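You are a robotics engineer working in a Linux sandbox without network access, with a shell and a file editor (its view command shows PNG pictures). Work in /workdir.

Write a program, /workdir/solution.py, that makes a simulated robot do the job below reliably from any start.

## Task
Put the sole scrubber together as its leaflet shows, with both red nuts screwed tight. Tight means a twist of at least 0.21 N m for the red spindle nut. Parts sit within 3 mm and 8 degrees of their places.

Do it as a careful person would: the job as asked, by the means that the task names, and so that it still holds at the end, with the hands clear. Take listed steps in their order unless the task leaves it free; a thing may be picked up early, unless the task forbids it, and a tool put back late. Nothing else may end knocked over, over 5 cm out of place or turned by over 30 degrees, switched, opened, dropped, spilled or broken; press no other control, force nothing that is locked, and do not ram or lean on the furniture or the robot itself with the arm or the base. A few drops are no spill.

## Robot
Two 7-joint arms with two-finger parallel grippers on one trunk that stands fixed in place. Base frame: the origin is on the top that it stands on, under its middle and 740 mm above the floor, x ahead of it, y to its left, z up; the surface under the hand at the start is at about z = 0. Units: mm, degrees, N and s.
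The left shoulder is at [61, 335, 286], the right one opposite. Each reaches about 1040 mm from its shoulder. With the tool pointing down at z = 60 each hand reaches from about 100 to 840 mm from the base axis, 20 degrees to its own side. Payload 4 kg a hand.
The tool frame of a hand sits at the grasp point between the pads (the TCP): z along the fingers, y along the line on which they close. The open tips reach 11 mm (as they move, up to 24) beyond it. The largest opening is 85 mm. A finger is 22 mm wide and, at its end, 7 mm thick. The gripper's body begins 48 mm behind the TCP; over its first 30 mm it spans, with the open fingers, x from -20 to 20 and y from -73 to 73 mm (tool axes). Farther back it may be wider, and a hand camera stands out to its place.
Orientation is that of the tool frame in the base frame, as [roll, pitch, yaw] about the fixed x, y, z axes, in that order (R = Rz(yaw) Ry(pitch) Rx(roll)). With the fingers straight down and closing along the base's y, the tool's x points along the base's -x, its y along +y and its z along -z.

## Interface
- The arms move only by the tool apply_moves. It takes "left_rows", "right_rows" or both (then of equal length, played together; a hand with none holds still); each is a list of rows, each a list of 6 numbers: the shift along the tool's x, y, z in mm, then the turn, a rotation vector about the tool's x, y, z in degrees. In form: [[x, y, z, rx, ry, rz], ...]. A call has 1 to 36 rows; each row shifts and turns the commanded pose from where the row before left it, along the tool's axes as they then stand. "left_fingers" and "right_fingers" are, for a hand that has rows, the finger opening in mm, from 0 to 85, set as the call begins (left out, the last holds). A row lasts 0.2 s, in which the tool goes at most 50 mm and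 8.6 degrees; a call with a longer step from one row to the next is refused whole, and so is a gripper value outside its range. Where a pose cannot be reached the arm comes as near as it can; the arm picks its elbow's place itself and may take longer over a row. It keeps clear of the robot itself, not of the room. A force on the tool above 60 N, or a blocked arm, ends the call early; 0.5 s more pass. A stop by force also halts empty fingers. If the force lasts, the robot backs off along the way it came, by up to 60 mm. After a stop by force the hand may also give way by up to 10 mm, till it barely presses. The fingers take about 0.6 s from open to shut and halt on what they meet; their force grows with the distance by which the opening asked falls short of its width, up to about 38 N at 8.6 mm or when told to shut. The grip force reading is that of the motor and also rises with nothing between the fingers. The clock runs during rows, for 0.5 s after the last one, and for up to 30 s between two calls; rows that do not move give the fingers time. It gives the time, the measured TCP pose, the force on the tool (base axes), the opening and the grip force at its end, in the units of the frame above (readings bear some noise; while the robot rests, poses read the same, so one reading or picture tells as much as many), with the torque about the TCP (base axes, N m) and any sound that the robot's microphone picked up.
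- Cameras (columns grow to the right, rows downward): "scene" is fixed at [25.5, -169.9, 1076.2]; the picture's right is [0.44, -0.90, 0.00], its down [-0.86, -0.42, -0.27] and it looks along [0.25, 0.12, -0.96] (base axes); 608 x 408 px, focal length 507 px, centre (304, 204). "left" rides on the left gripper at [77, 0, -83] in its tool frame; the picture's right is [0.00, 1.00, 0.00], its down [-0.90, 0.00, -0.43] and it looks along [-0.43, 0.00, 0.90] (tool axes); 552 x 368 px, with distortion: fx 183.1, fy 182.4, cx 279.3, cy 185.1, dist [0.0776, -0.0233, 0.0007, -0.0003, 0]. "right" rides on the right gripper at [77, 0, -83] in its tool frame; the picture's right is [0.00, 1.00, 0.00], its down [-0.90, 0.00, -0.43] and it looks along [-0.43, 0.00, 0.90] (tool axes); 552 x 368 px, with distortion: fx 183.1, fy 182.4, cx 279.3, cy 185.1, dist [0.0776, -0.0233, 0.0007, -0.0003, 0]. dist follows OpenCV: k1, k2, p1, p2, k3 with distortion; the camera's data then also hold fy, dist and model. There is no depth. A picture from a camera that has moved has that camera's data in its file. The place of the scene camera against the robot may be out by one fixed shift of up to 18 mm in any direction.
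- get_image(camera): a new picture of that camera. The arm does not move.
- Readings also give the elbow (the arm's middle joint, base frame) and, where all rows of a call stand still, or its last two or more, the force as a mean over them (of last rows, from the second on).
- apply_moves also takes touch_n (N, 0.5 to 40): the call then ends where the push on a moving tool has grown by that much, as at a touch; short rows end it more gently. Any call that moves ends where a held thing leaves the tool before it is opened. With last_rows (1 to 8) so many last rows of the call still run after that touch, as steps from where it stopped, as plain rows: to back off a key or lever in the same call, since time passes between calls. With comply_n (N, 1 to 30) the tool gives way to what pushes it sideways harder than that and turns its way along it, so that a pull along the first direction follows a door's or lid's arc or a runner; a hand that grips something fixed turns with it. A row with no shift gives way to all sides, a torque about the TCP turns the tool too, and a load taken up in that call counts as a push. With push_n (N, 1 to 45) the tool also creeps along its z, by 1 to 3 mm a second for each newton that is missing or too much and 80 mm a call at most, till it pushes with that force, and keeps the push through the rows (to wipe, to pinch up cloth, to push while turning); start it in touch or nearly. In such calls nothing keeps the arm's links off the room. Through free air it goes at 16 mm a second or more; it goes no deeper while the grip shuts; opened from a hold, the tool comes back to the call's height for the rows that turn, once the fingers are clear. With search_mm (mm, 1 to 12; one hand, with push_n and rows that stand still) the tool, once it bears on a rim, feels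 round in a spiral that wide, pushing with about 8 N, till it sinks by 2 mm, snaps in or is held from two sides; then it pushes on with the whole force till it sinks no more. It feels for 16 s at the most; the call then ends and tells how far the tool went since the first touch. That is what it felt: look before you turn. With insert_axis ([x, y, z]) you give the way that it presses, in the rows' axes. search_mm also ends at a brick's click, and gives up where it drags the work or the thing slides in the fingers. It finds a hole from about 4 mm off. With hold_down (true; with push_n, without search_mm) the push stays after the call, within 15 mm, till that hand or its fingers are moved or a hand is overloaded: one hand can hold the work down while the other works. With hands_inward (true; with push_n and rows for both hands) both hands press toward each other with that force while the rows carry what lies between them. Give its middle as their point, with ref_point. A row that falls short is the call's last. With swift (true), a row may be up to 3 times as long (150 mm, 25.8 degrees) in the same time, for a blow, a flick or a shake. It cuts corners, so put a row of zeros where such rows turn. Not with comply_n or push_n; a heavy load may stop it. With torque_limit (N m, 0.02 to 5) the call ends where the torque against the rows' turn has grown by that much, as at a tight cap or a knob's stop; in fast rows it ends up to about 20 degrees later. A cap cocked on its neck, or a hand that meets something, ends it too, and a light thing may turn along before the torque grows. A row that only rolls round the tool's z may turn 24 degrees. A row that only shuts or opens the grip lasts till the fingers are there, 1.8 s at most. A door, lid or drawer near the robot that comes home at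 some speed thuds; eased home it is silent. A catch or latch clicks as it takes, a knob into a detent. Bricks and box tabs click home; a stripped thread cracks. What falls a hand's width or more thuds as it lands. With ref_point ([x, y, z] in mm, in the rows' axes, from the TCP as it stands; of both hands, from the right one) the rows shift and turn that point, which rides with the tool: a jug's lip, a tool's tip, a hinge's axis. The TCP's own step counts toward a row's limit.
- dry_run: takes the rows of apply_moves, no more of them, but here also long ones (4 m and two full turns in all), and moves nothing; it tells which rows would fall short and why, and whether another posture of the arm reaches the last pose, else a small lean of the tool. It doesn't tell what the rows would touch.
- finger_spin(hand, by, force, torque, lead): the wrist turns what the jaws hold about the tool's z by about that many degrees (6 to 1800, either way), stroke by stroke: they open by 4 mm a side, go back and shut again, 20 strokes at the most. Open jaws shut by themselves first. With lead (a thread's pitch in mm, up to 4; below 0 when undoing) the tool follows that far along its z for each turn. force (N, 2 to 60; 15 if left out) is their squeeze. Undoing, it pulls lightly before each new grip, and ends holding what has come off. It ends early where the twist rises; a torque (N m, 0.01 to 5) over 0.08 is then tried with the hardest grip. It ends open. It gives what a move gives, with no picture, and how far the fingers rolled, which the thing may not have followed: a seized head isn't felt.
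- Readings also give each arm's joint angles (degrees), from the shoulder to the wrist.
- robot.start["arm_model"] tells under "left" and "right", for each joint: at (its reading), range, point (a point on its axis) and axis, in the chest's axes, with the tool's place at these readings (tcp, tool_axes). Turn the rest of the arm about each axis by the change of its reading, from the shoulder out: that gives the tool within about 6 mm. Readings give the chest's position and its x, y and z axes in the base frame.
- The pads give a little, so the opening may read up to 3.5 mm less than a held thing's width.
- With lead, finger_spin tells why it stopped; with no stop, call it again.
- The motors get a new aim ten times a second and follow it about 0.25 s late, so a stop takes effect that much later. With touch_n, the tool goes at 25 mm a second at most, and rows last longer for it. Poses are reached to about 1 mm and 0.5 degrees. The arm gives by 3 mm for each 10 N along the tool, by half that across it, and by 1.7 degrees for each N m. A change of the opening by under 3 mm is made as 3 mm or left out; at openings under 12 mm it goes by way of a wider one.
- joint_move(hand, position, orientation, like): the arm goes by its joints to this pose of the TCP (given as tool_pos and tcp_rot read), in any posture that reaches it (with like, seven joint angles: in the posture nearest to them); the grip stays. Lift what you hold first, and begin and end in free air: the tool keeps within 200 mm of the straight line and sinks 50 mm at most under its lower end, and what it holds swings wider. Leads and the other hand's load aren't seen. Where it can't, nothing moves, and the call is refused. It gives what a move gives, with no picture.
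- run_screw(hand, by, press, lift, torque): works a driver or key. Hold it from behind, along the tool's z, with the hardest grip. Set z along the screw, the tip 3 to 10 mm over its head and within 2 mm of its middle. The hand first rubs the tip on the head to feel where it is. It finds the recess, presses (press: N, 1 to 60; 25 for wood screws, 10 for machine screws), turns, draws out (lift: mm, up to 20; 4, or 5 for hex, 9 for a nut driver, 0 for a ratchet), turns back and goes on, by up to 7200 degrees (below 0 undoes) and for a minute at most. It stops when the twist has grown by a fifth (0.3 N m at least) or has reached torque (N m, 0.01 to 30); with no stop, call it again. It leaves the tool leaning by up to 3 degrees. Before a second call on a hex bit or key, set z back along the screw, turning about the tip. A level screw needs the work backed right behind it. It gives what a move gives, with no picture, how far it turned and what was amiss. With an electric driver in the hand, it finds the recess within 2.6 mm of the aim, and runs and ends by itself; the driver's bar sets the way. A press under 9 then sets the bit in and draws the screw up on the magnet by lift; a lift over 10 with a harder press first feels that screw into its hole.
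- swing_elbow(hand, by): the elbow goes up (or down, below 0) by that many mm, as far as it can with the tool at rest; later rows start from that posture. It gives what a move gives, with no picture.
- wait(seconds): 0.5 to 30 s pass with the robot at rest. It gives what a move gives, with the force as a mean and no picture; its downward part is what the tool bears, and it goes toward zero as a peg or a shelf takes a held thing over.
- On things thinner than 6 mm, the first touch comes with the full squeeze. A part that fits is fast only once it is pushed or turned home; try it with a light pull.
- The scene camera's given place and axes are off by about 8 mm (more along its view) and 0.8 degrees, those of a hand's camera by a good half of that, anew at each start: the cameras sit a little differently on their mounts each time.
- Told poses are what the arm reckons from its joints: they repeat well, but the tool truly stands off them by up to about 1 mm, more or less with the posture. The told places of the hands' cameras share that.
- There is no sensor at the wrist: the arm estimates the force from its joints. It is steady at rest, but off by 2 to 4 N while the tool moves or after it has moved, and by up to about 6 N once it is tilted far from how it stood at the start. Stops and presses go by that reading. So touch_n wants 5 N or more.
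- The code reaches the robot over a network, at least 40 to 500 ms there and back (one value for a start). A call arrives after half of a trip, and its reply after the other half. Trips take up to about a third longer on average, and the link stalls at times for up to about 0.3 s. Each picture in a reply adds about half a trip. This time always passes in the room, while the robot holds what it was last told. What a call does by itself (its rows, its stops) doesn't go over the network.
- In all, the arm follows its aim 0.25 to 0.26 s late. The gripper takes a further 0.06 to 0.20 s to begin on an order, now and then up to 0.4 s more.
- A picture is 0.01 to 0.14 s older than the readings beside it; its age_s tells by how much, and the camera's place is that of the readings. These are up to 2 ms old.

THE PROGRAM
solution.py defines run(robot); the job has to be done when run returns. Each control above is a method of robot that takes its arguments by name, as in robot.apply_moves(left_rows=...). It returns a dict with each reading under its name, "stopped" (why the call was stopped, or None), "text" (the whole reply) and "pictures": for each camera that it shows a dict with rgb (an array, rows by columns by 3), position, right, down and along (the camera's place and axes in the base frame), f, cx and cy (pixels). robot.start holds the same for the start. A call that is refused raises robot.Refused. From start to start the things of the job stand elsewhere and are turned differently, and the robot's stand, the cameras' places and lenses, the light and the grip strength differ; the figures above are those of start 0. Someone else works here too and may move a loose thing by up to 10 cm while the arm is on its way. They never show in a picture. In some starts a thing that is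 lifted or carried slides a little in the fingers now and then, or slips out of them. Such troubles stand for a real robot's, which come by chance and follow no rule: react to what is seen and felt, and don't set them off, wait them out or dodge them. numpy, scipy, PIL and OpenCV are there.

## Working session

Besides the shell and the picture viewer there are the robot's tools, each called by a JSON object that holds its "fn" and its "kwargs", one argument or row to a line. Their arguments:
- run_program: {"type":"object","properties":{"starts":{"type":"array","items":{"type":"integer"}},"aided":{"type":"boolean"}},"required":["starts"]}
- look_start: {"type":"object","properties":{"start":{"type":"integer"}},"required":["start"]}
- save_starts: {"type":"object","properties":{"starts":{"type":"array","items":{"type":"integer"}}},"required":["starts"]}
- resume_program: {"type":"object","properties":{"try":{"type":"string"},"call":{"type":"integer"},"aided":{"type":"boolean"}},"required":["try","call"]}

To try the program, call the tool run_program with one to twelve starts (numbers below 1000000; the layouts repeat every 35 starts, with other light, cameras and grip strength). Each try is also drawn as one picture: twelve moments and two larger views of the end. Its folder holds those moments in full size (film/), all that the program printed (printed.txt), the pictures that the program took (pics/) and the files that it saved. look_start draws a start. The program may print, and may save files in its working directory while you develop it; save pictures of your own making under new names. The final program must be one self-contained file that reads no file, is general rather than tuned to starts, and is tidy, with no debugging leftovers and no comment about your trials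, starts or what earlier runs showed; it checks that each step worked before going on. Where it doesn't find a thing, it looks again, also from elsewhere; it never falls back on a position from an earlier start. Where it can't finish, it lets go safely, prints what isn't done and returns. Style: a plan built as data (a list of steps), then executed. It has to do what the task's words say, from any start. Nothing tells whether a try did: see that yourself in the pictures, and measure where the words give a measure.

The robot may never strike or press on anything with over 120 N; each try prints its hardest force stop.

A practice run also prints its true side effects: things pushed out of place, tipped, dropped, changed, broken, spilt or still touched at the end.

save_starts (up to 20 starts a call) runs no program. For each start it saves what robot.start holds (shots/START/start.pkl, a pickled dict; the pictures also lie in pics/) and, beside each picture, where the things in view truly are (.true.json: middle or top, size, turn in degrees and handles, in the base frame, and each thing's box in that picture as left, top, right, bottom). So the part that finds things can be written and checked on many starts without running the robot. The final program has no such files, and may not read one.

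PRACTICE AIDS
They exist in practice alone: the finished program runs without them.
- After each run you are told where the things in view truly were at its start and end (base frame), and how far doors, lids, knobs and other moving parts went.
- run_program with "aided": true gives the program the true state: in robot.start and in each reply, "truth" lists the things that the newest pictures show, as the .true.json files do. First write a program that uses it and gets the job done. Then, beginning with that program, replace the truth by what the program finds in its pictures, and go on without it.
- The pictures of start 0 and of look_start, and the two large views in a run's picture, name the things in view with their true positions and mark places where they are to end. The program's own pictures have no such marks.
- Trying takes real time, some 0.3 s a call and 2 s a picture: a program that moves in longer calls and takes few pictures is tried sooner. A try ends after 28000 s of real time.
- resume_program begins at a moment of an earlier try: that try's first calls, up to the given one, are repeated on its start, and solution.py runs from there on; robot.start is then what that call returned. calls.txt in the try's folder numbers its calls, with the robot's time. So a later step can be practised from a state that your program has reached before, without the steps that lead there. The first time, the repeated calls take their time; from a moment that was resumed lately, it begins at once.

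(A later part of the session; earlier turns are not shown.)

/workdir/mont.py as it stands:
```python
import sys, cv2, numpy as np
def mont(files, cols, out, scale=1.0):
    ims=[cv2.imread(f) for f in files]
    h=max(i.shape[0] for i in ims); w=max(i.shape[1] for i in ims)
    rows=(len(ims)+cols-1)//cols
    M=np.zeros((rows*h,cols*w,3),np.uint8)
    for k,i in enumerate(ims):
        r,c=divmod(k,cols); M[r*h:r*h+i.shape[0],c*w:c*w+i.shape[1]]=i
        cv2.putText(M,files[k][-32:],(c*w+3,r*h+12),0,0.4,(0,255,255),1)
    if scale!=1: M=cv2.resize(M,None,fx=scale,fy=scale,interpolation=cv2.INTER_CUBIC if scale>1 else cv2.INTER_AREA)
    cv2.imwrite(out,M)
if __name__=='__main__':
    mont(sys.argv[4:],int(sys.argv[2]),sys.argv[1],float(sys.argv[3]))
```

View /workdir/viz/c5.png

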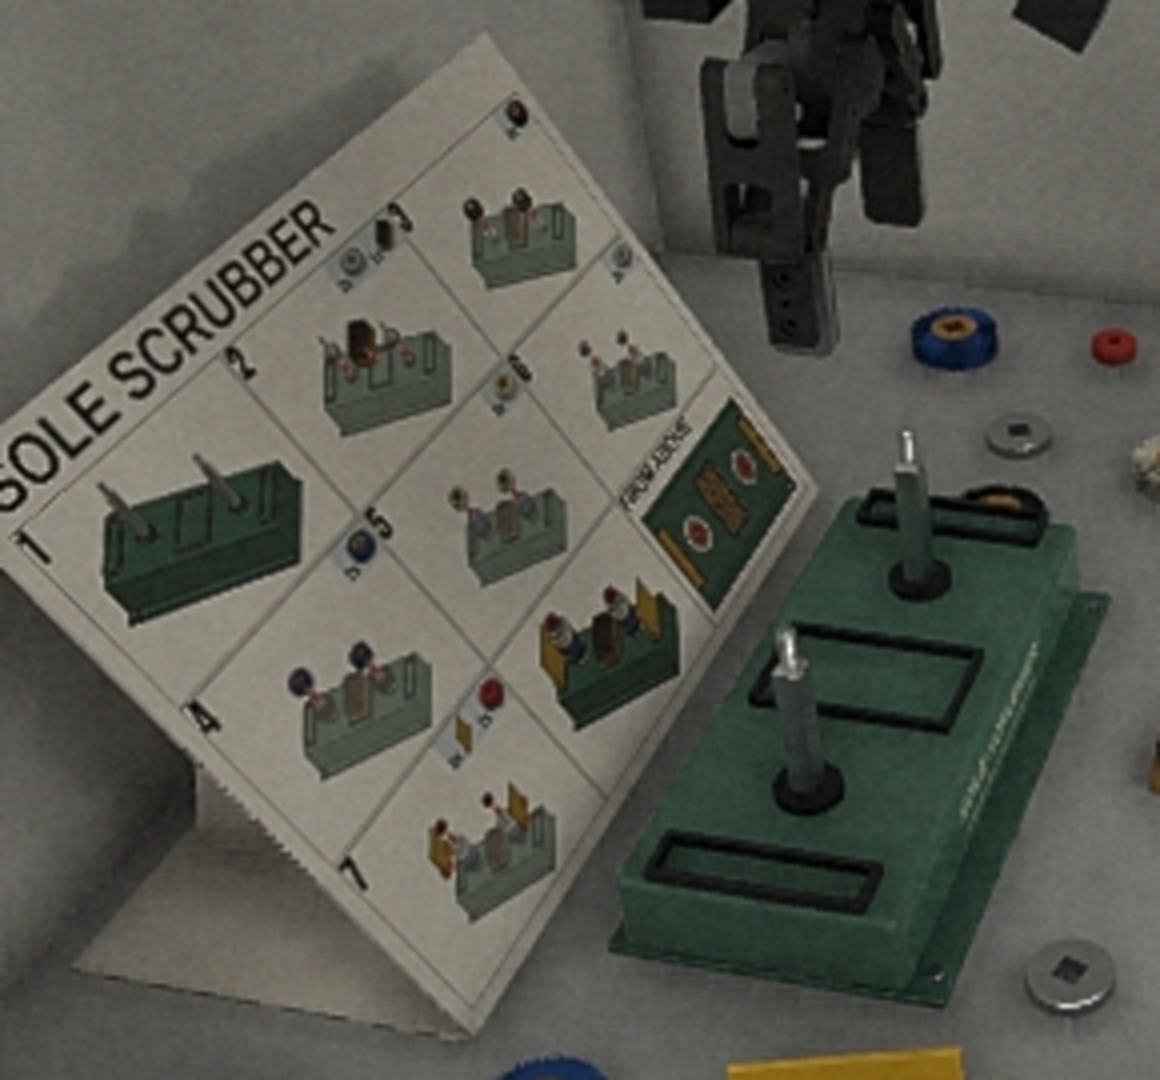

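```bash
cd /workdir; python3 - <<'E'
import pickle
for s in range(20):
    d=pickle.load(open(f'shots/{s}/start.pkl','rb'))
    P=d['pictures']
    print(s,d['left_tool_pos'],d['right_tool_pos'],d['left_joint angles'],d['right_joint angles'])
    print('    ',P['left']['f'],P['right']['f'],P['left']['rgb'].shape,P['scene']['f'],P['scene']['rgb'].shape,P['scene']['position'],d['chest position'],d['arm_model']['left']['point'][0],P['left']['dist'], P['left']['cx'],P['left']['cy'],P['left']['position']-d['left_tool_pos'],P['left']['along'])
print(d.keys())
E
python3 mont.py viz/m1.png 3 1 $(for i in 0 1 2 3 4 5 ; do echo shots/$i/pics/000_left.png shots/$i/pics/000_right.png; done)
```

```text
0 [355.4, 123.5, 375.1] [407.9, -212.5, 333.8] [11.5, 7.9, -27.2, 86.4, 3.6, 86.6, 141.3] [-34.3, 20.9, -73.1, 91.4, 20.2, 82.7, 139.6]
     183.1 183.1 (368, 552, 3) 506.6 (408, 608, 3) [  25.5 -169.9 1076.2] [0.1, 0.2, 285.8] [60.0, 330.0, -128.3] [ 0.0776 -0.0233  0.0007 -0.0003  0.    ] 279.3 185.1 [-76.4   0.2  84.5] [ 4.294e-01 -6.000e-04 -9.031e-01]
1 [454.4, 72.3, 368.2] [407.8, -358.7, 327.9] [21.1, 23.2, -19.7, 67.4, 7.6, 90.6, 140.8] [-128.7, -41.5, -71.6, 95.1, -39.4, 98.2, -124.0]
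     183.1 183.1 (368, 552, 3) 560.5 (408, 608, 3) [-747.8 1022.  1100.7] [0.1, -0.0, 285.9] [60.0, 330.0, -128.3] [ 0.0776 -0.0233  0.0007 -0.0003  0.    ] 279.3 185.1 [-77.3  -0.4  85.1] [ 4.321e-01 -8.000e-04 -9.018e-01]
2 [437.8, 140.6, 350.5] [431.3, -330.3, 311.6] [6.5, 17.3, -28.1, 80.0, 8.1, 84.7, 145.8] [-127.7, -44.3, -74.4, 94.1, -42.8, 97.8, -128.2]
     183.1 183.1 (368, 552, 3) 422.2 (408, 608, 3) [ -68.   177.4 1088. ] [-0.2, 0.1, 286.0] [60.0, 330.0, -128.3] [ 0.0776 -0.0233  0.0007 -0.0003  0.    ] 279.3 185.1 [-76.5   0.5  84.5] [ 4.303e-01  1.000e-04 -9.027e-01]
3 [457.1, 48.3, 373.7] [461.6, -424.4, 363.4] [29.5, 24.7, -9.9, 63.1, 4.1, 92.5, 141.7] [31.8, 20.8, 66.6, 81.8, -18.9, 89.7, -146.7]
     183.1 183.1 (368, 552, 3) 529.6 (408, 608, 3) [ -80.7  -46.4 1062.7] [0.1, -0.1, 285.8] [60.0, 330.0, -128.3] [ 0.0776 -0.0233  0.0007 -0.0003  0.    ] 279.3 185.1 [-76.7  -0.1  84.5] [ 4.307e-01 -4.000e-04 -9.025e-01]
4 [365.6, 86.4, 382.1] [379.7, -259.5, 361.9] [22.1, 11.7, -20.7, 80.3, 4.1, 88.8, 137.5] [-54.4, 14.4, -82.4, 92.8, 14.3, 85.4, 151.1]
     183.1 183.1 (368, 552, 3) 482.7 (408, 608, 3) [-150.3   -4.  1100.7] [0.0, -0.1, 285.9] [60.0, 330.0, -128.3] [ 0.0776 -0.0233  0.0007 -0.0003  0.    ] 279.3 185.1 [-75.5   0.8  83.3] [ 4.292e-01  7.000e-04 -9.032e-01]
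5 [361.5, 104.1, 352.0] [416.7, -194.9, 391.6] [17.8, 10.2, -23.0, 87.9, 4.0, 82.7, 139.1] [-16.1, 14.0, -48.4, 79.7, 10.4, 90.8, 148.7]
     183.1 183.1 (368, 552, 3) 517.5 (408, 608, 3) [119.8 703.9 695.2] [-0.1, -0.1, 285.7] [60.0, 330.0, -128.3] [ 0.0776 -0.0233  0.0007 -0.0003  0.    ] 279.3 185.1 [-76.9   0.6  84.9] [ 4.297e-01  7.000e-04 -9.030e-01]
6 [339.7, 162.0, 368.2] [421.2, -184.5, 311.7] [16.3, 2.3, -15.2, 93.0, 0.7, 84.8, 148.5] [-17.2, 18.5, -52.7, 91.2, 15.0, 77.8, 142.7]
     183.1 183.1 (368, 552, 3) 430.1 (408, 608, 3) [ -70.5  145.8 1067.8] [0.0, 0.1, 285.9] [60.0, 330.0, -128.3] [ 0.0776 -0.0233  0.0007 -0.0003  0.    ] 279.3 185.1 [-76.9   0.3  84.9] [ 0.4309  0.0011 -0.9024]
7 [434.0, 152.4, 359.4] [423.8, -178.3, 380.0] [3.7, 16.2, -29.7, 80.0, 8.0, 85.9, 147.0] [-9.7, 15.3, -43.5, 79.6, 10.4, 89.2, 147.0]
     183.1 183.1 (368, 552, 3) 517.2 (408, 608, 3) [   4.7   22.1 1115.4] [0.1, 0.1, 285.8] [60.0, 330.0, -128.3] [ 0.0776 -0.0233  0.0007 -0.0003  0.    ] 279.3 185.1 [-76.4  -0.1  84.8] [ 0.4306  0.0014 -0.9026]
8 [541.3, -46.7, 305.7] [351.7, -519.7, 385.6] [39.1, 45.1, 3.6, 38.9, -2.6, 96.0, 143.2] [-17.6, 4.2, 17.2, 87.7, -1.2, 88.1, -145.2]
     183.1 183.1 (368, 552, 3) 560.5 (408, 608, 3) [-119.8  -92.5 1082.4] [-0.1, -0.1, 285.7] [60.0, 330.0, -128.3] [ 0.0776 -0.0233  0.0007 -0.0003  0.    ] 279.3 185.1 [-77.1   0.7  85. ] [ 0.4303 -0.0032 -0.9027]
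9 [359.2, 111.0, 405.2] [393.7, -238.8, 369.3] [33.6, 7.8, -2.9, 80.0, 0.4, 92.2, 143.6] [-45.8, 21.4, -85.5, 88.9, 21.4, 89.4, 140.4]
     183.1 183.1 (368, 552, 3) 488.9 (408, 608, 3) [ -91.5 -168.5 1068.6] [-0.1, 0.0, 285.8] [60.0, 330.0, -128.3] [ 0.0776 -0.0233  0.0007 -0.0003  0.    ] 279.3 185.1 [-76.5   0.6  84.8] [ 0.4292 -0.001  -0.9033]
10 [369.2, 72.6, 356.2] [383.8, -253.4, 350.2] [32.0, 12.7, -9.8, 83.2, 2.1, 84.3, 138.2] [-51.6, 16.6, -82.4, 94.0, 16.6, 83.9, 147.6]
     183.1 183.1 (368, 552, 3) 271.8 (408, 608, 3) [-79.6  -3.7 784.3] [-0.1, 0.0, 285.6] [60.0, 330.0, -128.3] [ 0.0776 -0.0233  0.0007 -0.0003  0.    ] 279.3 185.1 [-77.4   0.4  84.9] [ 4.292e-01  5.000e-04 -9.032e-01]
11 [443.6, 122.4, 314.9] [333.9, -173.7, 403.1] [5.9, 20.9, -32.6, 82.8, 11.3, 79.6, 141.1] [28.4, 0.2, -1.1, 88.7, 0.0, 91.1, 150.5]
     183.1 183.1 (368, 552, 3) 480.9 (408, 608, 3) [ -81.4   38.  1070.8] [-0.0, -0.1, 285.8] [60.0, 330.0, -128.3] [ 0.0776 -0.0233  0.0007 -0.0003  0.    ] 279.3 185.1 [-77.   -0.8  84.7] [ 0.4317  0.0013 -0.902 ]
12 [423.9, 179.8, 370.0] [327.5, -185.6, 393.3] [-3.6, 13.6, -33.9, 81.7, 7.7, 87.0, 150.2] [26.0, -1.4, -2.1, 92.0, 0.0, 89.3, 152.0]
     183.1 183.1 (368, 552, 3) 560.5 (408, 608, 3) [  63.6  -27.9 1125.7] [0.2, 0.1, 285.8] [60.0, 330.0, -128.3] [ 0.0776 -0.0233  0.0007 -0.0003  0.    ] 279.3 185.1 [-76.9  -0.1  83.2] [ 0.431   0.0012 -0.9023]
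13 [387.9, 247.2, 349.3] [440.2, -133.7, 306.3] [126.8, -32.3, 75.9, 96.5, 31.1, 91.8, 127.8] [1.8, 20.7, -36.3, 85.6, 12.3, 77.8, 141.0]
     183.1 183.1 (368, 552, 3) 482.7 (408, 608, 3) [ 89.5 873.8 413.5] [-0.1, 0.1, 285.8] [60.0, 330.0, -128.3] [ 0.0776 -0.0233  0.0007 -0.0003  0.    ] 279.3 185.1 [-79.4   0.3  83.7] [ 0.4303 -0.0016 -0.9027]
14 [543.2, 9.1, 307.5] [377.2, -263.3, 346.3] [27.9, 40.0, -13.5, 49.6, 8.6, 91.3, 141.8] [-56.0, 14.2, -82.6, 95.8, 14.2, 82.5, 151.7]
     183.1 183.1 (368, 552, 3) 560.5 (408, 608, 3) [ -55.5 -241.  1044.4] [0.0, 0.1, 285.8] [60.0, 330.0, -128.3] [ 0.0776 -0.0233  0.0007 -0.0003  0.    ] 279.3 185.1 [-76.8   0.4  85. ] [ 4.308e-01 -8.000e-04 -9.025e-01]
15 [441.4, 128.5, 320.5] [457.0, -293.8, 361.5] [5.8, 19.8, -31.4, 83.0, 10.3, 80.1, 142.6] [-37.3, 21.2, -62.1, 81.8, 18.7, 88.0, 156.3]
     183.1 183.1 (368, 552, 3) 560.5 (408, 608, 3) [   2.  -131.7 1098.5] [-0.1, 0.1, 285.7] [60.0, 330.0, -128.3] [ 0.0776 -0.0233  0.0007 -0.0003  0.    ] 279.3 185.1 [-76.8   0.6  84.6] [ 4.294e-01 -4.000e-04 -9.031e-01]
16 [451.3, 86.7, 305.9] [499.8, -361.7, 356.9] [17.1, 23.1, -22.3, 79.6, 8.8, 79.1, 140.6] [33.7, 23.6, 59.5, 77.7, -20.2, 89.7, -156.3]
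     183.1 183.1 (368, 552, 3) 511.7 (408, 608, 3) [ -82.8  168.1 1073.8] [0.1, -0.1, 286.0] [60.0, 330.0, -128.3] [ 0.0776 -0.0233  0.0007 -0.0003  0.    ] 279.3 185.1 [-76.2   0.2  84.1] [ 4.308e-01  5.000e-04 -9.025e-01]
17 [543.3, -6.5, 337.2] [412.3, -441.2, 336.3] [31.7, 41.7, -8.6, 40.3, 5.8, 98.3, 142.6] [44.0, 22.4, 87.7, 93.8, -22.5, 85.6, -134.5]
     183.1 183.1 (368, 552, 3) 311.5 (408, 608, 3) [  41.7   87.5 1045.6] [0.3, -0.0, 285.8] [60.0, 330.0, -128.3] [ 0.0776 -0.0233  0.0007 -0.0003  0.    ] 279.3 185.1 [-77.1  -0.5  85.3] [ 4.302e-01  5.000e-04 -9.028e-01]
18 [458.3, 34.7, 362.4] [412.1, -473.1, 344.1] [35.2, 25.6, -2.1, 63.3, 0.9, 91.1, 143.0] [19.0, 11.7, 51.4, 90.4, -9.1, 82.3, -147.0]
     183.1 183.1 (368, 552, 3) 487.0 (408, 608, 3) [   8.   -10.5 1093.4] [0.1, -0.0, 285.9] [60.0, 330.0, -128.3] [ 0.0776 -0.0233  0.0007 -0.0003  0.    ] 279.3 185.1 [-77.1  -0.3  84.8] [ 0.4305 -0.0019 -0.9026]
19 [541.9, 47.5, 318.1] [354.9, -291.8, 350.2] [20.3, 37.3, -22.6, 54.1, 13.5, 90.7, 141.6] [111.9, -32.1, 66.3, 101.8, 29.2, 92.0, 131.9]
     183.1 183.1 (368, 552, 3) 453.9 (408, 608, 3) [ -58.9 -179.7 1131.2] [-0.1, -0.0, 285.9] [60.0, 330.0, -128.3] [ 0.0776 -0.0233  0.0007 -0.0003  0.    ] 279.3 185.1 [-77.1   0.4  84.8] [ 4.320e-01  2.000e-04 -9.019e-01]
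dict_keys(['stopped', 'text', 'clock', 'left_tool_pos', 'left_tcp_rot', 'left_force', 'left_ft_torque', 'left_width', 'left_grasp_force', 'left_joint angles', 'left_elbow', 'right_tool_pos', 'right_tcp_rot', 'right_force', 'right_ft_torque', 'right_width', 'right_grasp_force', 'right_joint angles', 'right_elbow', 'chest position', 'chest axes', 'pictures', 'arm_model'])
```

View /workdir/viz/m1.png

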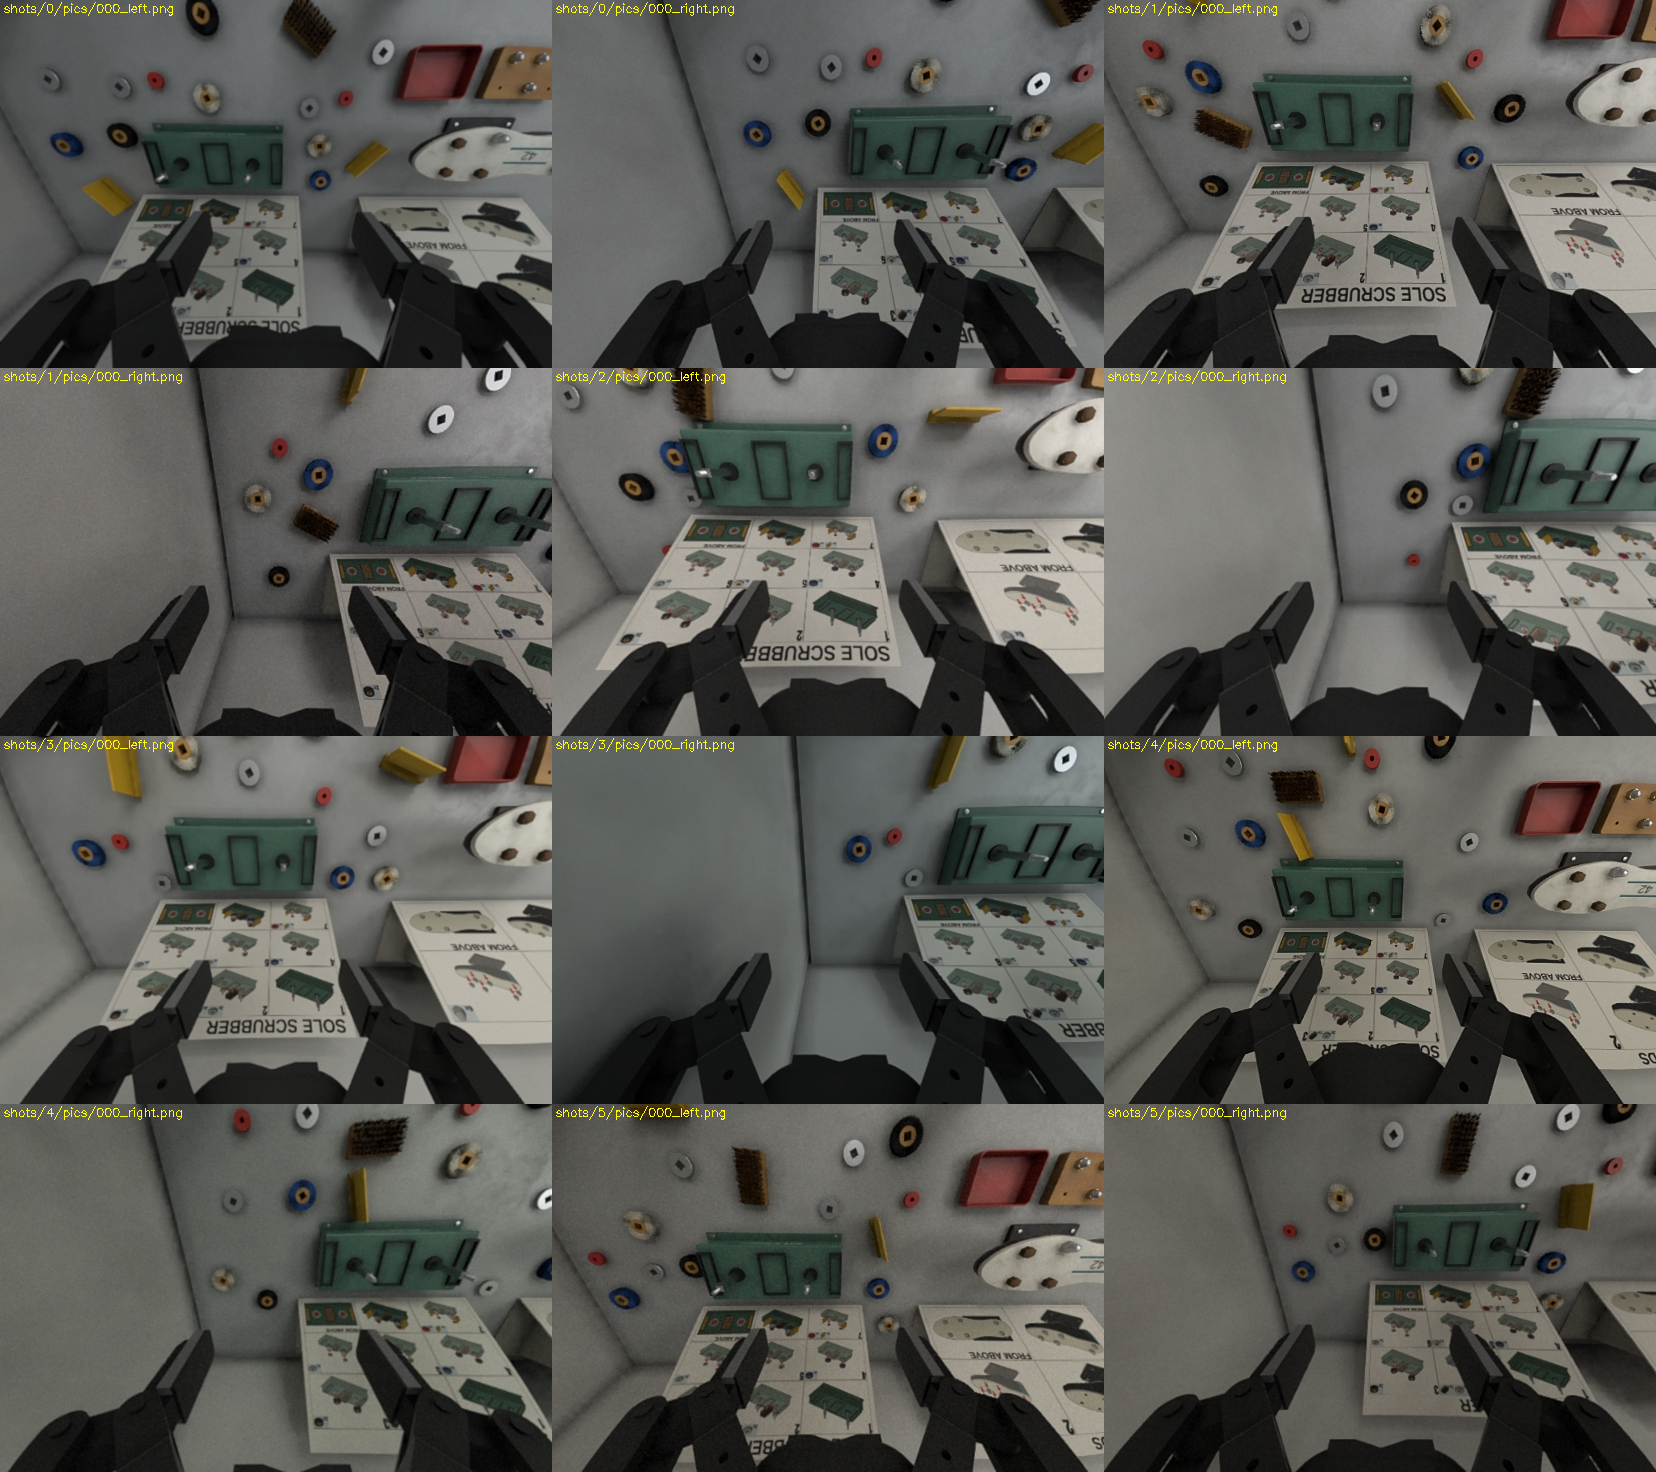

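```bash
cd /workdir; mkdir -p dev; cat > dev/xlib.py <<'E'
import numpy as np, cv2, pickle, time, os, sys
from scipy.spatial.transform import Rotation as Rot
def pose(r,h): return np.array(r[h+'_tool_pos'],float), Rot.from_euler('xyz',r[h+'_tcp_rot'],degrees=True).as_matrix()
def down(yaw):
    return Rot.from_euler('z',yaw,degrees=True).as_matrix()@np.diag([-1.,1,-1])
def rows_to(p,R,p1,R1,step=40,dstep=8,n=None):
    rv=Rot.from_matrix(R.T@R1).as_rotvec(degrees=True)
    p1=np.array(p1,float)
    if n is None: n=max(1,int(np.ceil(max(np.linalg.norm(p1-p)/step,np.linalg.norm(rv)/dstep))))
    rows=[]; Rc=R.copy(); d=(p1-p)/n; dR=Rot.from_rotvec(rv/n,degrees=True).as_matrix()
    for i in range(n):
        rows.append([float(x) for x in list(Rc.T@d)+list(rv/n)]); Rc=Rc@dR
    return rows
class X:
    def __init__(s,robot):
        s.robot=robot; s.r=robot.start; s.shots=[]
    def go(s,h,p,R,fingers=None,step=40,**kw):
        p0,R0=pose(s.r,h); rows=rows_to(p0,R0,p,R,step)
        for i in range(0,len(rows),36):
            a={h+'_rows':rows[i:i+36]}
            if fingers is not None: a[h+'_fingers']=fingers
            t=time.time(); s.r=s.robot.apply_moves(**a,**kw)
        p1,R1=pose(s.r,h)
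        print('go',h,np.round(p,1),'err',np.round(p1-p,2),np.round(Rot.from_matrix(R.T@R1).as_rotvec(degrees=True),2),'stop',s.r['stopped'],'F',s.r[h+'_force'],'w',s.r[h+'_width'],'q',s.r[h+'_joint angles'],'clk',s.r['clock'],list(s.r.get('pictures',{})),'%.1fs'%(time.time()-t))
        return s.r
    def jm(s,h,p,R,like=None):
        a=dict(hand=h,position=[float(x) for x in p],orientation=[float(x) for x in Rot.from_matrix(R).as_euler('xyz',degrees=True)])
        if like is not None: a['like']=[float(x) for x in like]
        t=time.time(); s.r=s.robot.joint_move(**a)
        p1,R1=pose(s.r,h)
        print('jm',h,np.round(p,1),'err',np.round(p1-p,2),np.round(Rot.from_matrix(R.T@R1).as_rotvec(degrees=True),2),'stop',s.r['stopped'],'q',s.r[h+'_joint angles'],'clk',s.r['clock'],'%.1fs'%(time.time()-t))
    def shot(s,c,tag=''):
        t=time.time(); r=s.robot.get_image(camera=c)
        P=r['pictures'][c]
        s.shots.append(dict(tag=tag,cam=c,pic=P,r={k:v for k,v in r.items() if k!='pictures'},last={k:v for k,v in s.r.items() if k!='pictures'}))
        cv2.imwrite('x%02d_%s_%s.png'%(len(s.shots)-1,c,tag),P['rgb'][...,::-1])
        pickle.dump(s.shots,open('shots.pkl','wb'))
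        print('shot',tag,'%.1fs'%(time.time()-t))
        return r
E
cat > dev/e1.py <<'E'
def run(robot):
    print(os.getcwd(), dir(robot))
    x=X(robot)
    x.go('left',[300,300,380],down(0))
    print(x.r['text'])
    x.go('right',[400,-110,260],down(0))
    r=x.shot('right','top'); print(r['text'], r.keys())
    for y in (-110,40):
        x.go('right',[450,y,200],down(0)); x.shot('right','sp')
    x.go('right',[420,-35,260],down(0))
    print(robot.dry_run(right_rows=[[0,0,0,0,0,-170]]))
    x.go('right',[420,-35,300],down(90))
    x.go('right',[420,-35,300],down(170))
    x.shot('right','back')
    n=np.array([-0.81,0,0.59]); n/=np.linalg.norm(n); u=np.array([n[2],0,-n[0]])
    R=np.c_[u,np.cross(-n,u),-n]
    c=np.array([630,-35,133.])
    x.go('right',c+n*150+u*20,R); x.shot('right','leaf')
    for du in (60,-30):
        for dy in (120,0,-120):
            x.go('right',c+n*60+u*du+[0,dy,0],R); x.shot('right','leaf')
E
cat dev/xlib.py dev/e1.py > solution.py
```

```text
(no output)
```

{"fn": "run_program", "kwargs": {
  "starts": [0],
  "aided": true
}}

```text
start 0: the program ran to its end; ended at 20 s after 26 calls; force stops 0; side effects: none; picture: runs/003_start0/film.png
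truly, at the start (base frame, mm): black brush ring middle [160.0, -18.0, 9.0], turned 155.0 degrees; blue brush ring middle [486.0, 230.0, 9.0], turned -63.0 degrees; white brush ring middle [392.0, 217.0, 9.0], turned -172.0 degrees; flange middle [310.0, 187.0, 5.0], turned 133.0 degrees; flange middle [213.0, 321.0, 5.0], turned 146.0 degrees; splash guard middle [421.0, 327.0, 31.0], turned 48.0 degrees; black brush ring middle [375.0, -239.0, 9.0], turned 120.0 degrees; blue brush ring middle [399.0, -371.0, 9.0], turned -150.0 degrees; white brush ring middle [293.0, -33.0, 9.0], turned 20.0 degrees; flange middle [265.0, -346.0, 5.0], turned 140.0 degrees; flange middle [277.0, -210.0, 5.0], turned -52.0 degrees; splash guard middle [525.0, -307.0, 31.0], turned 119.0 degrees; flat sole brush middle [175.0, 174.0, 16.0], turned 141.0 degrees; red spindle nut middle [292.0, 264.0, 7.0], turned 159.0 degrees; red spindle nut middle [263.0, -132.0, 7.0], turned 14.0 degrees; scrubber leaflet middle [630.0, -35.0, 133.0], turned -90.0 degrees
truly, at the end (base frame, mm): black brush ring middle [160.0, -18.0, 9.0], turned 155.0 degrees; blue brush ring middle [486.0, 230.0, 9.0], turned -63.0 degrees; white brush ring middle [392.0, 217.0, 9.0], turned -172.0 degrees; flange middle [310.0, 187.0, 5.0], turned 133.0 degrees; flange middle [213.0, 321.0, 5.0], turned 146.0 degrees; splash guard middle [421.0, 327.0, 31.0], turned 48.0 degrees; black brush ring middle [375.0, -239.0, 9.0], turned 120.0 degrees; blue brush ring middle [399.0, -371.0, 9.0], turned -150.0 degrees; white brush ring middle [293.0, -33.0, 9.0], turned 20.0 degrees; flange middle [265.0, -346.0, 5.0], turned 140.0 degrees; flange middle [277.0, -210.0, 5.0], turned -52.0 degrees; splash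 guard middle [525.0, -307.0, 31.0], turned 119.0 degrees; flat sole brush middle [175.0, 174.0, 16.0], turned 141.0 degrees; red spindle nut middle [292.0, 264.0, 7.0], turned 159.0 degrees; red spindle nut middle [263.0, -132.0, 7.0], turned 14.0 degrees; worn stud middle [360.0, 420.0, 133.0], turned -90.0 degrees
op_z': [0.0, 9.0]}, {'name': 'splash guard', 'centre': [525.0, -307.0, 31.0], 'size': [18.0, 90.0, 62.0], 'yaw': 119.0, 'tilt': 0, 'foot_top_z': [0.0, 62.0]}, {'name': 'flat sole brush', 'centre': [175.0, 174.0, 16.0], 'size': [50.0, 90.0, 32.0], 'yaw': 141.0, 'tilt': 0, 'foot_top_z': [0.0, 32.0]}, {'name': 'red spindle nut', 'centre': [292.0, 264.0, 7.0], 'size': [30.0, 30.0, 14.0], 'yaw': 159.0, 'tilt': 0, 'foot_top_z': [0.0, 14.0]}, {'name': 'red spindle nut', 'centre': [263.0, -132.0, 7.0], 'size': [30.0, 30.0, 14.0], 'yaw': 14.0, 'tilt': 0, 'foot_top_z': [0.0, 14.0]}, {'name': 'scrubber leaflet', 'centre': [630.0, -35.0, 133.0], 'size': [420.0, 193.0, 265.0], 'yaw': -90.0, 'tilt': 0, 'foot_top_z': [0.0, 265.0]}], 'pictures': {}}
go right [420 -35 300] err [-0.8  0.2 -1.2] [-0.1 -0.2  0.1] stop None F [-0.3, -0.5, -0.2] w 85.3 q [5.1, 66.8, -115.6, 79.0, 69.3, 117.5, 175.2] clk 11.4 [] 0.8s
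go right [420 -35 300] err [-0.7  0.2 -1.3] [ 7.00e-02 -8.00e-02  8.02e+01] stop None F [-0.4, 0.3, -0.4] w 85.3 q [5.1, 66.7, -115.5, 79.0, 69.3, 117.5, 175.2] clk 12.2 [] 0.2s
shot back 0.6s
go right [520.5 -35.  237.5] err [-101.23    0.2    61.22] [-42.09 -42.09  82.91] stop None F [-0.5, 0.3, -0.4] w 85.3 q [5.1, 66.7, -115.5, 79.0, 69.3, 117.5, 175.2] clk 13.3 [] 0.3s
shot leaf 0.3s
go right [616.8  85.  216.8] err [-197.83 -119.9    80.38] [-41.53 -41.61  82.53] stop None F [0.2, -0.2, -1.2] w 85.3 q [5.2, 66.6, -115.3, 79.6, 69.6, 117.4, 175.3] clk 14.4 [] 0.3s
shot leaf 0.4s
go right [616.8 -35.  216.8] err [-197.73    0.3    79.58] [-41.53 -41.61  82.53] stop None F [0.0, -0.6, -1.6] w 85.3 q [5.2, 66.7, -115.2, 79.8, 69.7, 117.3, 175.3] clk 15.4 [] 0.3s
shot leaf 0.3s
go right [ 616.8 -155.   216.8] err [-197.73  120.     78.98] [-41.14 -41.16  82.3 ] stop None F [-0.3, 1.0, -0.5] w 85.3 q [5.2, 66.6, -115.1, 80.1, 69.9, 117.2, 175.4] clk 16.5 [] 0.3s
shot leaf 0.4s
go right [563.8  85.  144.1] err [-145.04 -119.5   149.82] [-41.1  -40.92  81.7 ] stop None F [-0.3, -0.3, -1.5] w 85.3 q [5.5, 66.7, -114.8, 80.2, 70.0, 117.4, 175.7] clk 17.8 [] 0.3s
shot leaf 0.4s
go right [563.8 -35.  144.1] err [-145.24    0.5   149.62] [-40.58 -40.69  81.92] stop None F [0.2, 0.9, -0.8] w 85.3 q [5.3, 66.6, -114.8, 80.8, 70.2, 117.0, 175.4] clk 18.9 [] 0.3s
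shot leaf 0.3s
go right [ 563.8 -155.   144.1] err [-145.24  119.5   147.92] [-40.34 -40.83  81.48] stop None F [-0.7, 0.6, -1.3] w 85.3 q [5.1, 66.8, -114.9, 81.2, 70.2, 116.9, 175.8] clk 20.0 [] 0.3s
shot leaf 0.4s
```

```bash
cd /workdir; ls -R runs/003_start0 | head -60; cut -c1-900 runs/003_start0/printed.txt | head -70; cat runs/003_start0/calls.txt
```

```text
runs/003_start0:
calls.txt
film
film.png
pics
printed.txt
shots.pkl
solution.py
x00_right_top.png
x01_right_sp.png
x02_right_sp.png
x03_right_back.png
x04_right_leaf.png
x05_right_leaf.png
x06_right_leaf.png
x07_right_leaf.png
x08_right_leaf.png
x09_right_leaf.png
x10_right_leaf.png

runs/003_start0/film:
00_0s.png
01_0s.png
02_7s.png
03_7s.png
04_7s.png
05_12s.png
06_12s.png
07_18s.png
08_18s.png
09_18s.png
10_20s.png
11_20s.png

runs/003_start0/pics:
000_left.json
000_left.png
000_right.json
000_right.png
000_scene.json
000_scene.png
003_right.json
003_right.png
005_right.json
005_right.png
008_right.json
008_right.png
014_right.json
014_right.png
016_right.json
016_right.png
018_right.json
018_right.png
020_right.json
020_right.png
022_right.json
022_right.png
025_right.json
025_right.png
027_right.json
/workdir/runs/003_start0 ['Refused', '__class__', '__delattr__', '__dict__', '__dir__', '__doc__', '__eq__', '__firstlineno__', '__format__', '__ge__', '__getattr__', '__getattribute__', '__getstate__', '__gt__', '__hash__', '__init__', '__init_subclass__', '__le__', '__lt__', '__module__', '__ne__', '__new__', '__reduce__', '__reduce_ex__', '__repr__', '__setattr__', '__sizeof__', '__static_attributes__', '__str__', '__subclasshook__', '__weakref__', '_answer', '_n', 'start']
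go left [300 300 380] err [-0.6  0.3  0. ] [ 0.1 -0.  -0.1] stop None F [0.1, 0.5, 1.3] w 85.3 q [-4.8, -9.9, -8.9, 101.7, -1.7, 88.0, 176.0] clk 1.7 [] 0.5s
clock: 1.7
left_tool_pos: [299.4, 300.3, 380.0]
left_tcp_rot: [-179.9, 0.0, -179.9]
left_force: [0.1, 0.5, 1.3]
left_ft_torque: [-0.05, -0.13, 0.03]
left_width: 85.3
left_grasp_force: 0.1
left_joint angles: [-4.8, -9.9, -8.9, 101.7, -1.7, 88.0, 176.0]
left_elbow: [-14.3, 328.9, 699.9]
right_tool_pos: [407.9, -212.4, 333.8]
right_tcp_rot: [180.0, 0.1, -180.0]
right_force: [-0.1, 0.1, 0.4]
right_ft_torque: [-0.01, -0.01, 0.01]
right_width: 85.3
right_grasp_force: 0.0
right_joint angles: [-34.3, 20.9, -73.1, 91.4, 20.2, 82.7, 139.6]
right_elbow: [174.0, -420.1, 681.0]
left joints allow a turn about the tool's z of: [0.0, -360.0]
chest position: [0.1, 0.2, 285.8]
chest axes: [[1.0, 0.0001, 0.0], [-0.0001, 1.0, 0.0], [0.0, 0.0, 1.0]]
go right [ 400 -110  260] err [-0.3  0.5  0.1] [-0.  0. -0.] stop None F [-0.4, -0.1, -2.4] w 85.3 q [-9.9, 28.7, -64.3, 95.4, 26.9, 73.2, 120.3] clk 3.4 [] 0.4s
shot top 0.4s
taken dict_keys(['stopped', 'text', 'taken', 'truth', 'pictures'])
go right [ 450 -110  200] err [ 0.8 -1.   0. ] [-0.  0. -0.] stop None F [0.4, -0.2, -0.2] w 85.3 q [-6.5, 37.3, -58.3, 94.1, 33.8, 68.0, 120.2] clk 4.8 [] 0.3s
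shot sp 0.3s
go right [450  40 200] err [-0.8  1.4  0. ] [0.2 0.1 0.1] stop None F [-0.1, 0.8, -0.5] w 85.3 q [17.7, 46.1, -52.4, 74.6, 36.0, 76.4, 110.4] clk 6.5 [] 0.4s
shot sp 0.4s
go right [420 -35 260] err [ 0.2 -1.6  0.2] [-0.2 -0.3 -0. ] stop None F [0.1, 0.4, -1.0] w 85.3 q [4.8, 34.6, -58.3, 84.5, 29.8, 77.1, 115.0] clk 8.0 [] 0.3s
{'stopped': None, 'text': 'right hand would fall short: row 1 (row 1: joint 6, 7 at its end (1 is at the shoulder); short by 1.0 mm and 77.0 degrees; another posture of the arm reaches the last pose)', 'right hand would fall short': 'row 1 (row 1: joint 6, 7 at its end (1 is at the shoulder); short by 1.0 mm and 77.0 degrees; another posture of the arm reaches the last pose)', 'truth': [{'name': 'black brush ring', 'centre': [160.0, -18.0, 9.0], 'size': [55.0, 55.0, 18.0], 'yaw': 155.0, 'tilt': 0, 'foot_top_z': [0.0, 18.0]}, {'name': 'blue brush ring', 'centre': [486.0, 230.0, 9.0], 'size': [55.0, 55.0, 18.0], 'yaw': -63.0, 'tilt': 0, 'foot_top_z': [0.0, 18.0]}, {'name': 'white brush ring', 'centre': [392.0, 217.0, 9.0], 'size': [55.0, 55.0, 18.0], 'yaw': -172.0, 'tilt': 0, 'foot_top_z': [0.0, 18.0]}, {'name': 'flange', 'centre': [310.0, 187.0, 5.0], 'size': [40.0, 40.0, 9.0], 'yaw': 133
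go right [420 -35 300] err [-0.8  0.2 -1.2] [-0.1 -0.2  0.1] stop None F [-0.3, -0.5, -0.2] w 85.3 q [5.1, 66.8, -115.6, 79.0, 69.3, 117.5, 175.2] clk 11.4 [] 0.8s
go right [420 -35 300] err [-0.7  0.2 -1.3] [ 7.00e-02 -8.00e-02  8.02e+01] stop None F [-0.4, 0.3, -0.4] w 85.3 q [5.1, 66.7, -115.5, 79.0, 69.3, 117.5, 175.2] clk 12.2 [] 0.2s
shot back 0.6s
go right [520.5 -35.  237.5] err [-101.23    0.2    61.22] [-42.09 -42.09  82.91] stop None F [-0.5, 0.3, -0.4] w 85.3 q [5.1, 66.7, -115.5, 79.0, 69.3, 117.5, 175.2] clk 13.3 [] 0.3s
shot leaf 0.3s
go right [616.8  85.  216.8] err [-197.83 -119.9    80.38] [-41.53 -41.61  82.53] stop None F [0.2, -0.2, -1.2] w 85.3 q [5.2, 66.6, -115.3, 79.6, 69.6, 117.4, 175.3] clk 14.4 [] 0.3s
shot leaf 0.4s
go right [616.8 -35.  216.8] err [-197.73    0.3    79.58] [-41.53 -41.61  82.53] stop None F [0.0, -0.6, -1.6] w 85.3 q [5.2, 66.7, -115.2, 79.8, 69.7, 117.3, 175.3] clk 15.4 [] 0.3s
shot leaf 0.3s
go right [ 616.8 -155.   216.8] err [-197.73  120.     78.98] [-41.14 -41.16  82.3 ] stop None F [-0.3, 1.0, -0.5] w 85.3 q [5.2, 66.6, -115.1, 80.1, 69.9, 117.2, 175.4] clk 16.5 [] 0.3s
shot leaf 0.4s
go right [563.8  85.  144.1] err [-145.04 -119.5   149.82] [-41.1  -40.92  81.7 ] stop None F [-0.3, -0.3, -1.5] w 85.3 q [5.5, 66.7, -114.8, 80.2, 70.0, 117.4, 175.7] clk 17.8 [] 0.3s
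shot leaf 0.4s
go right [563.8 -35.  144.1] err [-145.24    0.5   149.62] [-40.58 -40.69  81.92] stop None F [0.2, 0.9, -0.8] w 85.3 q [5.3, 66.6, -114.8, 80.8, 70.2, 117.0, 175.4] clk 18.9 [] 0.3s
shot leaf 0.3s
go right [ 563.8 -155.   144.1] err [-145.24  119.5   147.92] [-40.34 -40.83  81.48] stop None F [-0.7, 0.6, -1.3] w 85.3 q [5.1, 66.8, -114.9, 81.2, 70.2, 116.9, 175.8] clk 20.0 [] 0.3s
shot leaf 0.4s
1 1.7 s apply_moves
2 3.4 s apply_moves
3 3.5 s get_image
4 4.8 s apply_moves
5 5.0 s get_image
6 6.5 s apply_moves
7 6.7 s get_image
8 8.0 s apply_moves
9 8.1 s dry_run
10 11.4 s apply_moves
11 12.2 s apply_moves
12 12.4 s get_image
13 13.3 s apply_moves
14 13.4 s get_image
15 14.4 s apply_moves
16 14.5 s get_image
17 15.4 s apply_moves
18 15.6 s get_image
19 16.5 s apply_moves
20 16.7 s get_image
21 17.8 s apply_moves
22 17.9 s get_image
23 18.9 s apply_moves
24 19.0 s get_image
25 20.0 s apply_moves
26 20.1 s get_image
```

View /workdir/runs/003_start0/film.png

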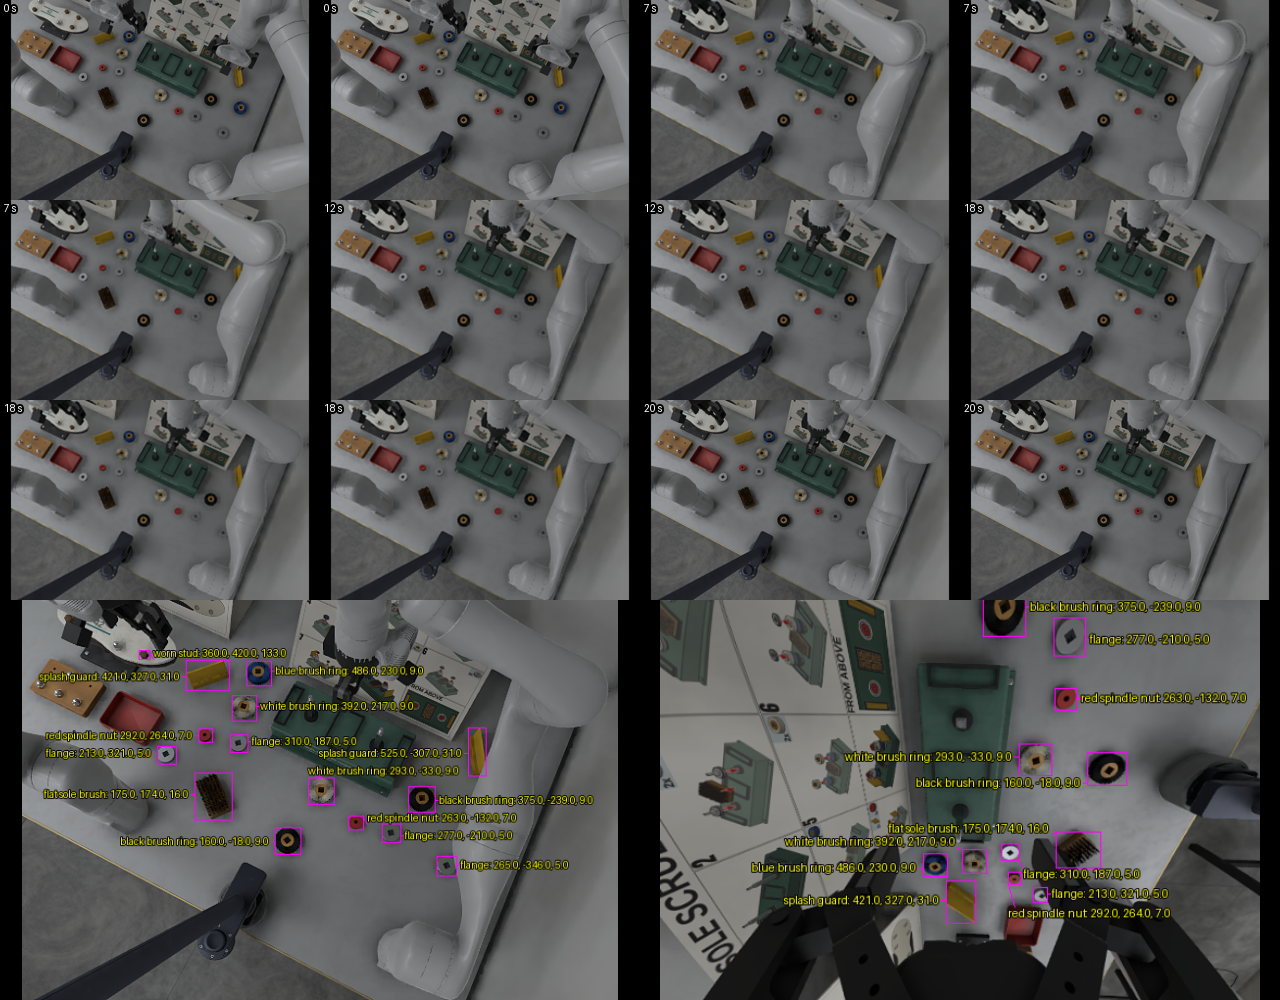

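```bash
cd /workdir; python3 mont.py viz/m1.png 2 1.7 runs/003_start0/x0[0-3]*.png
```

```text
(no output)
```

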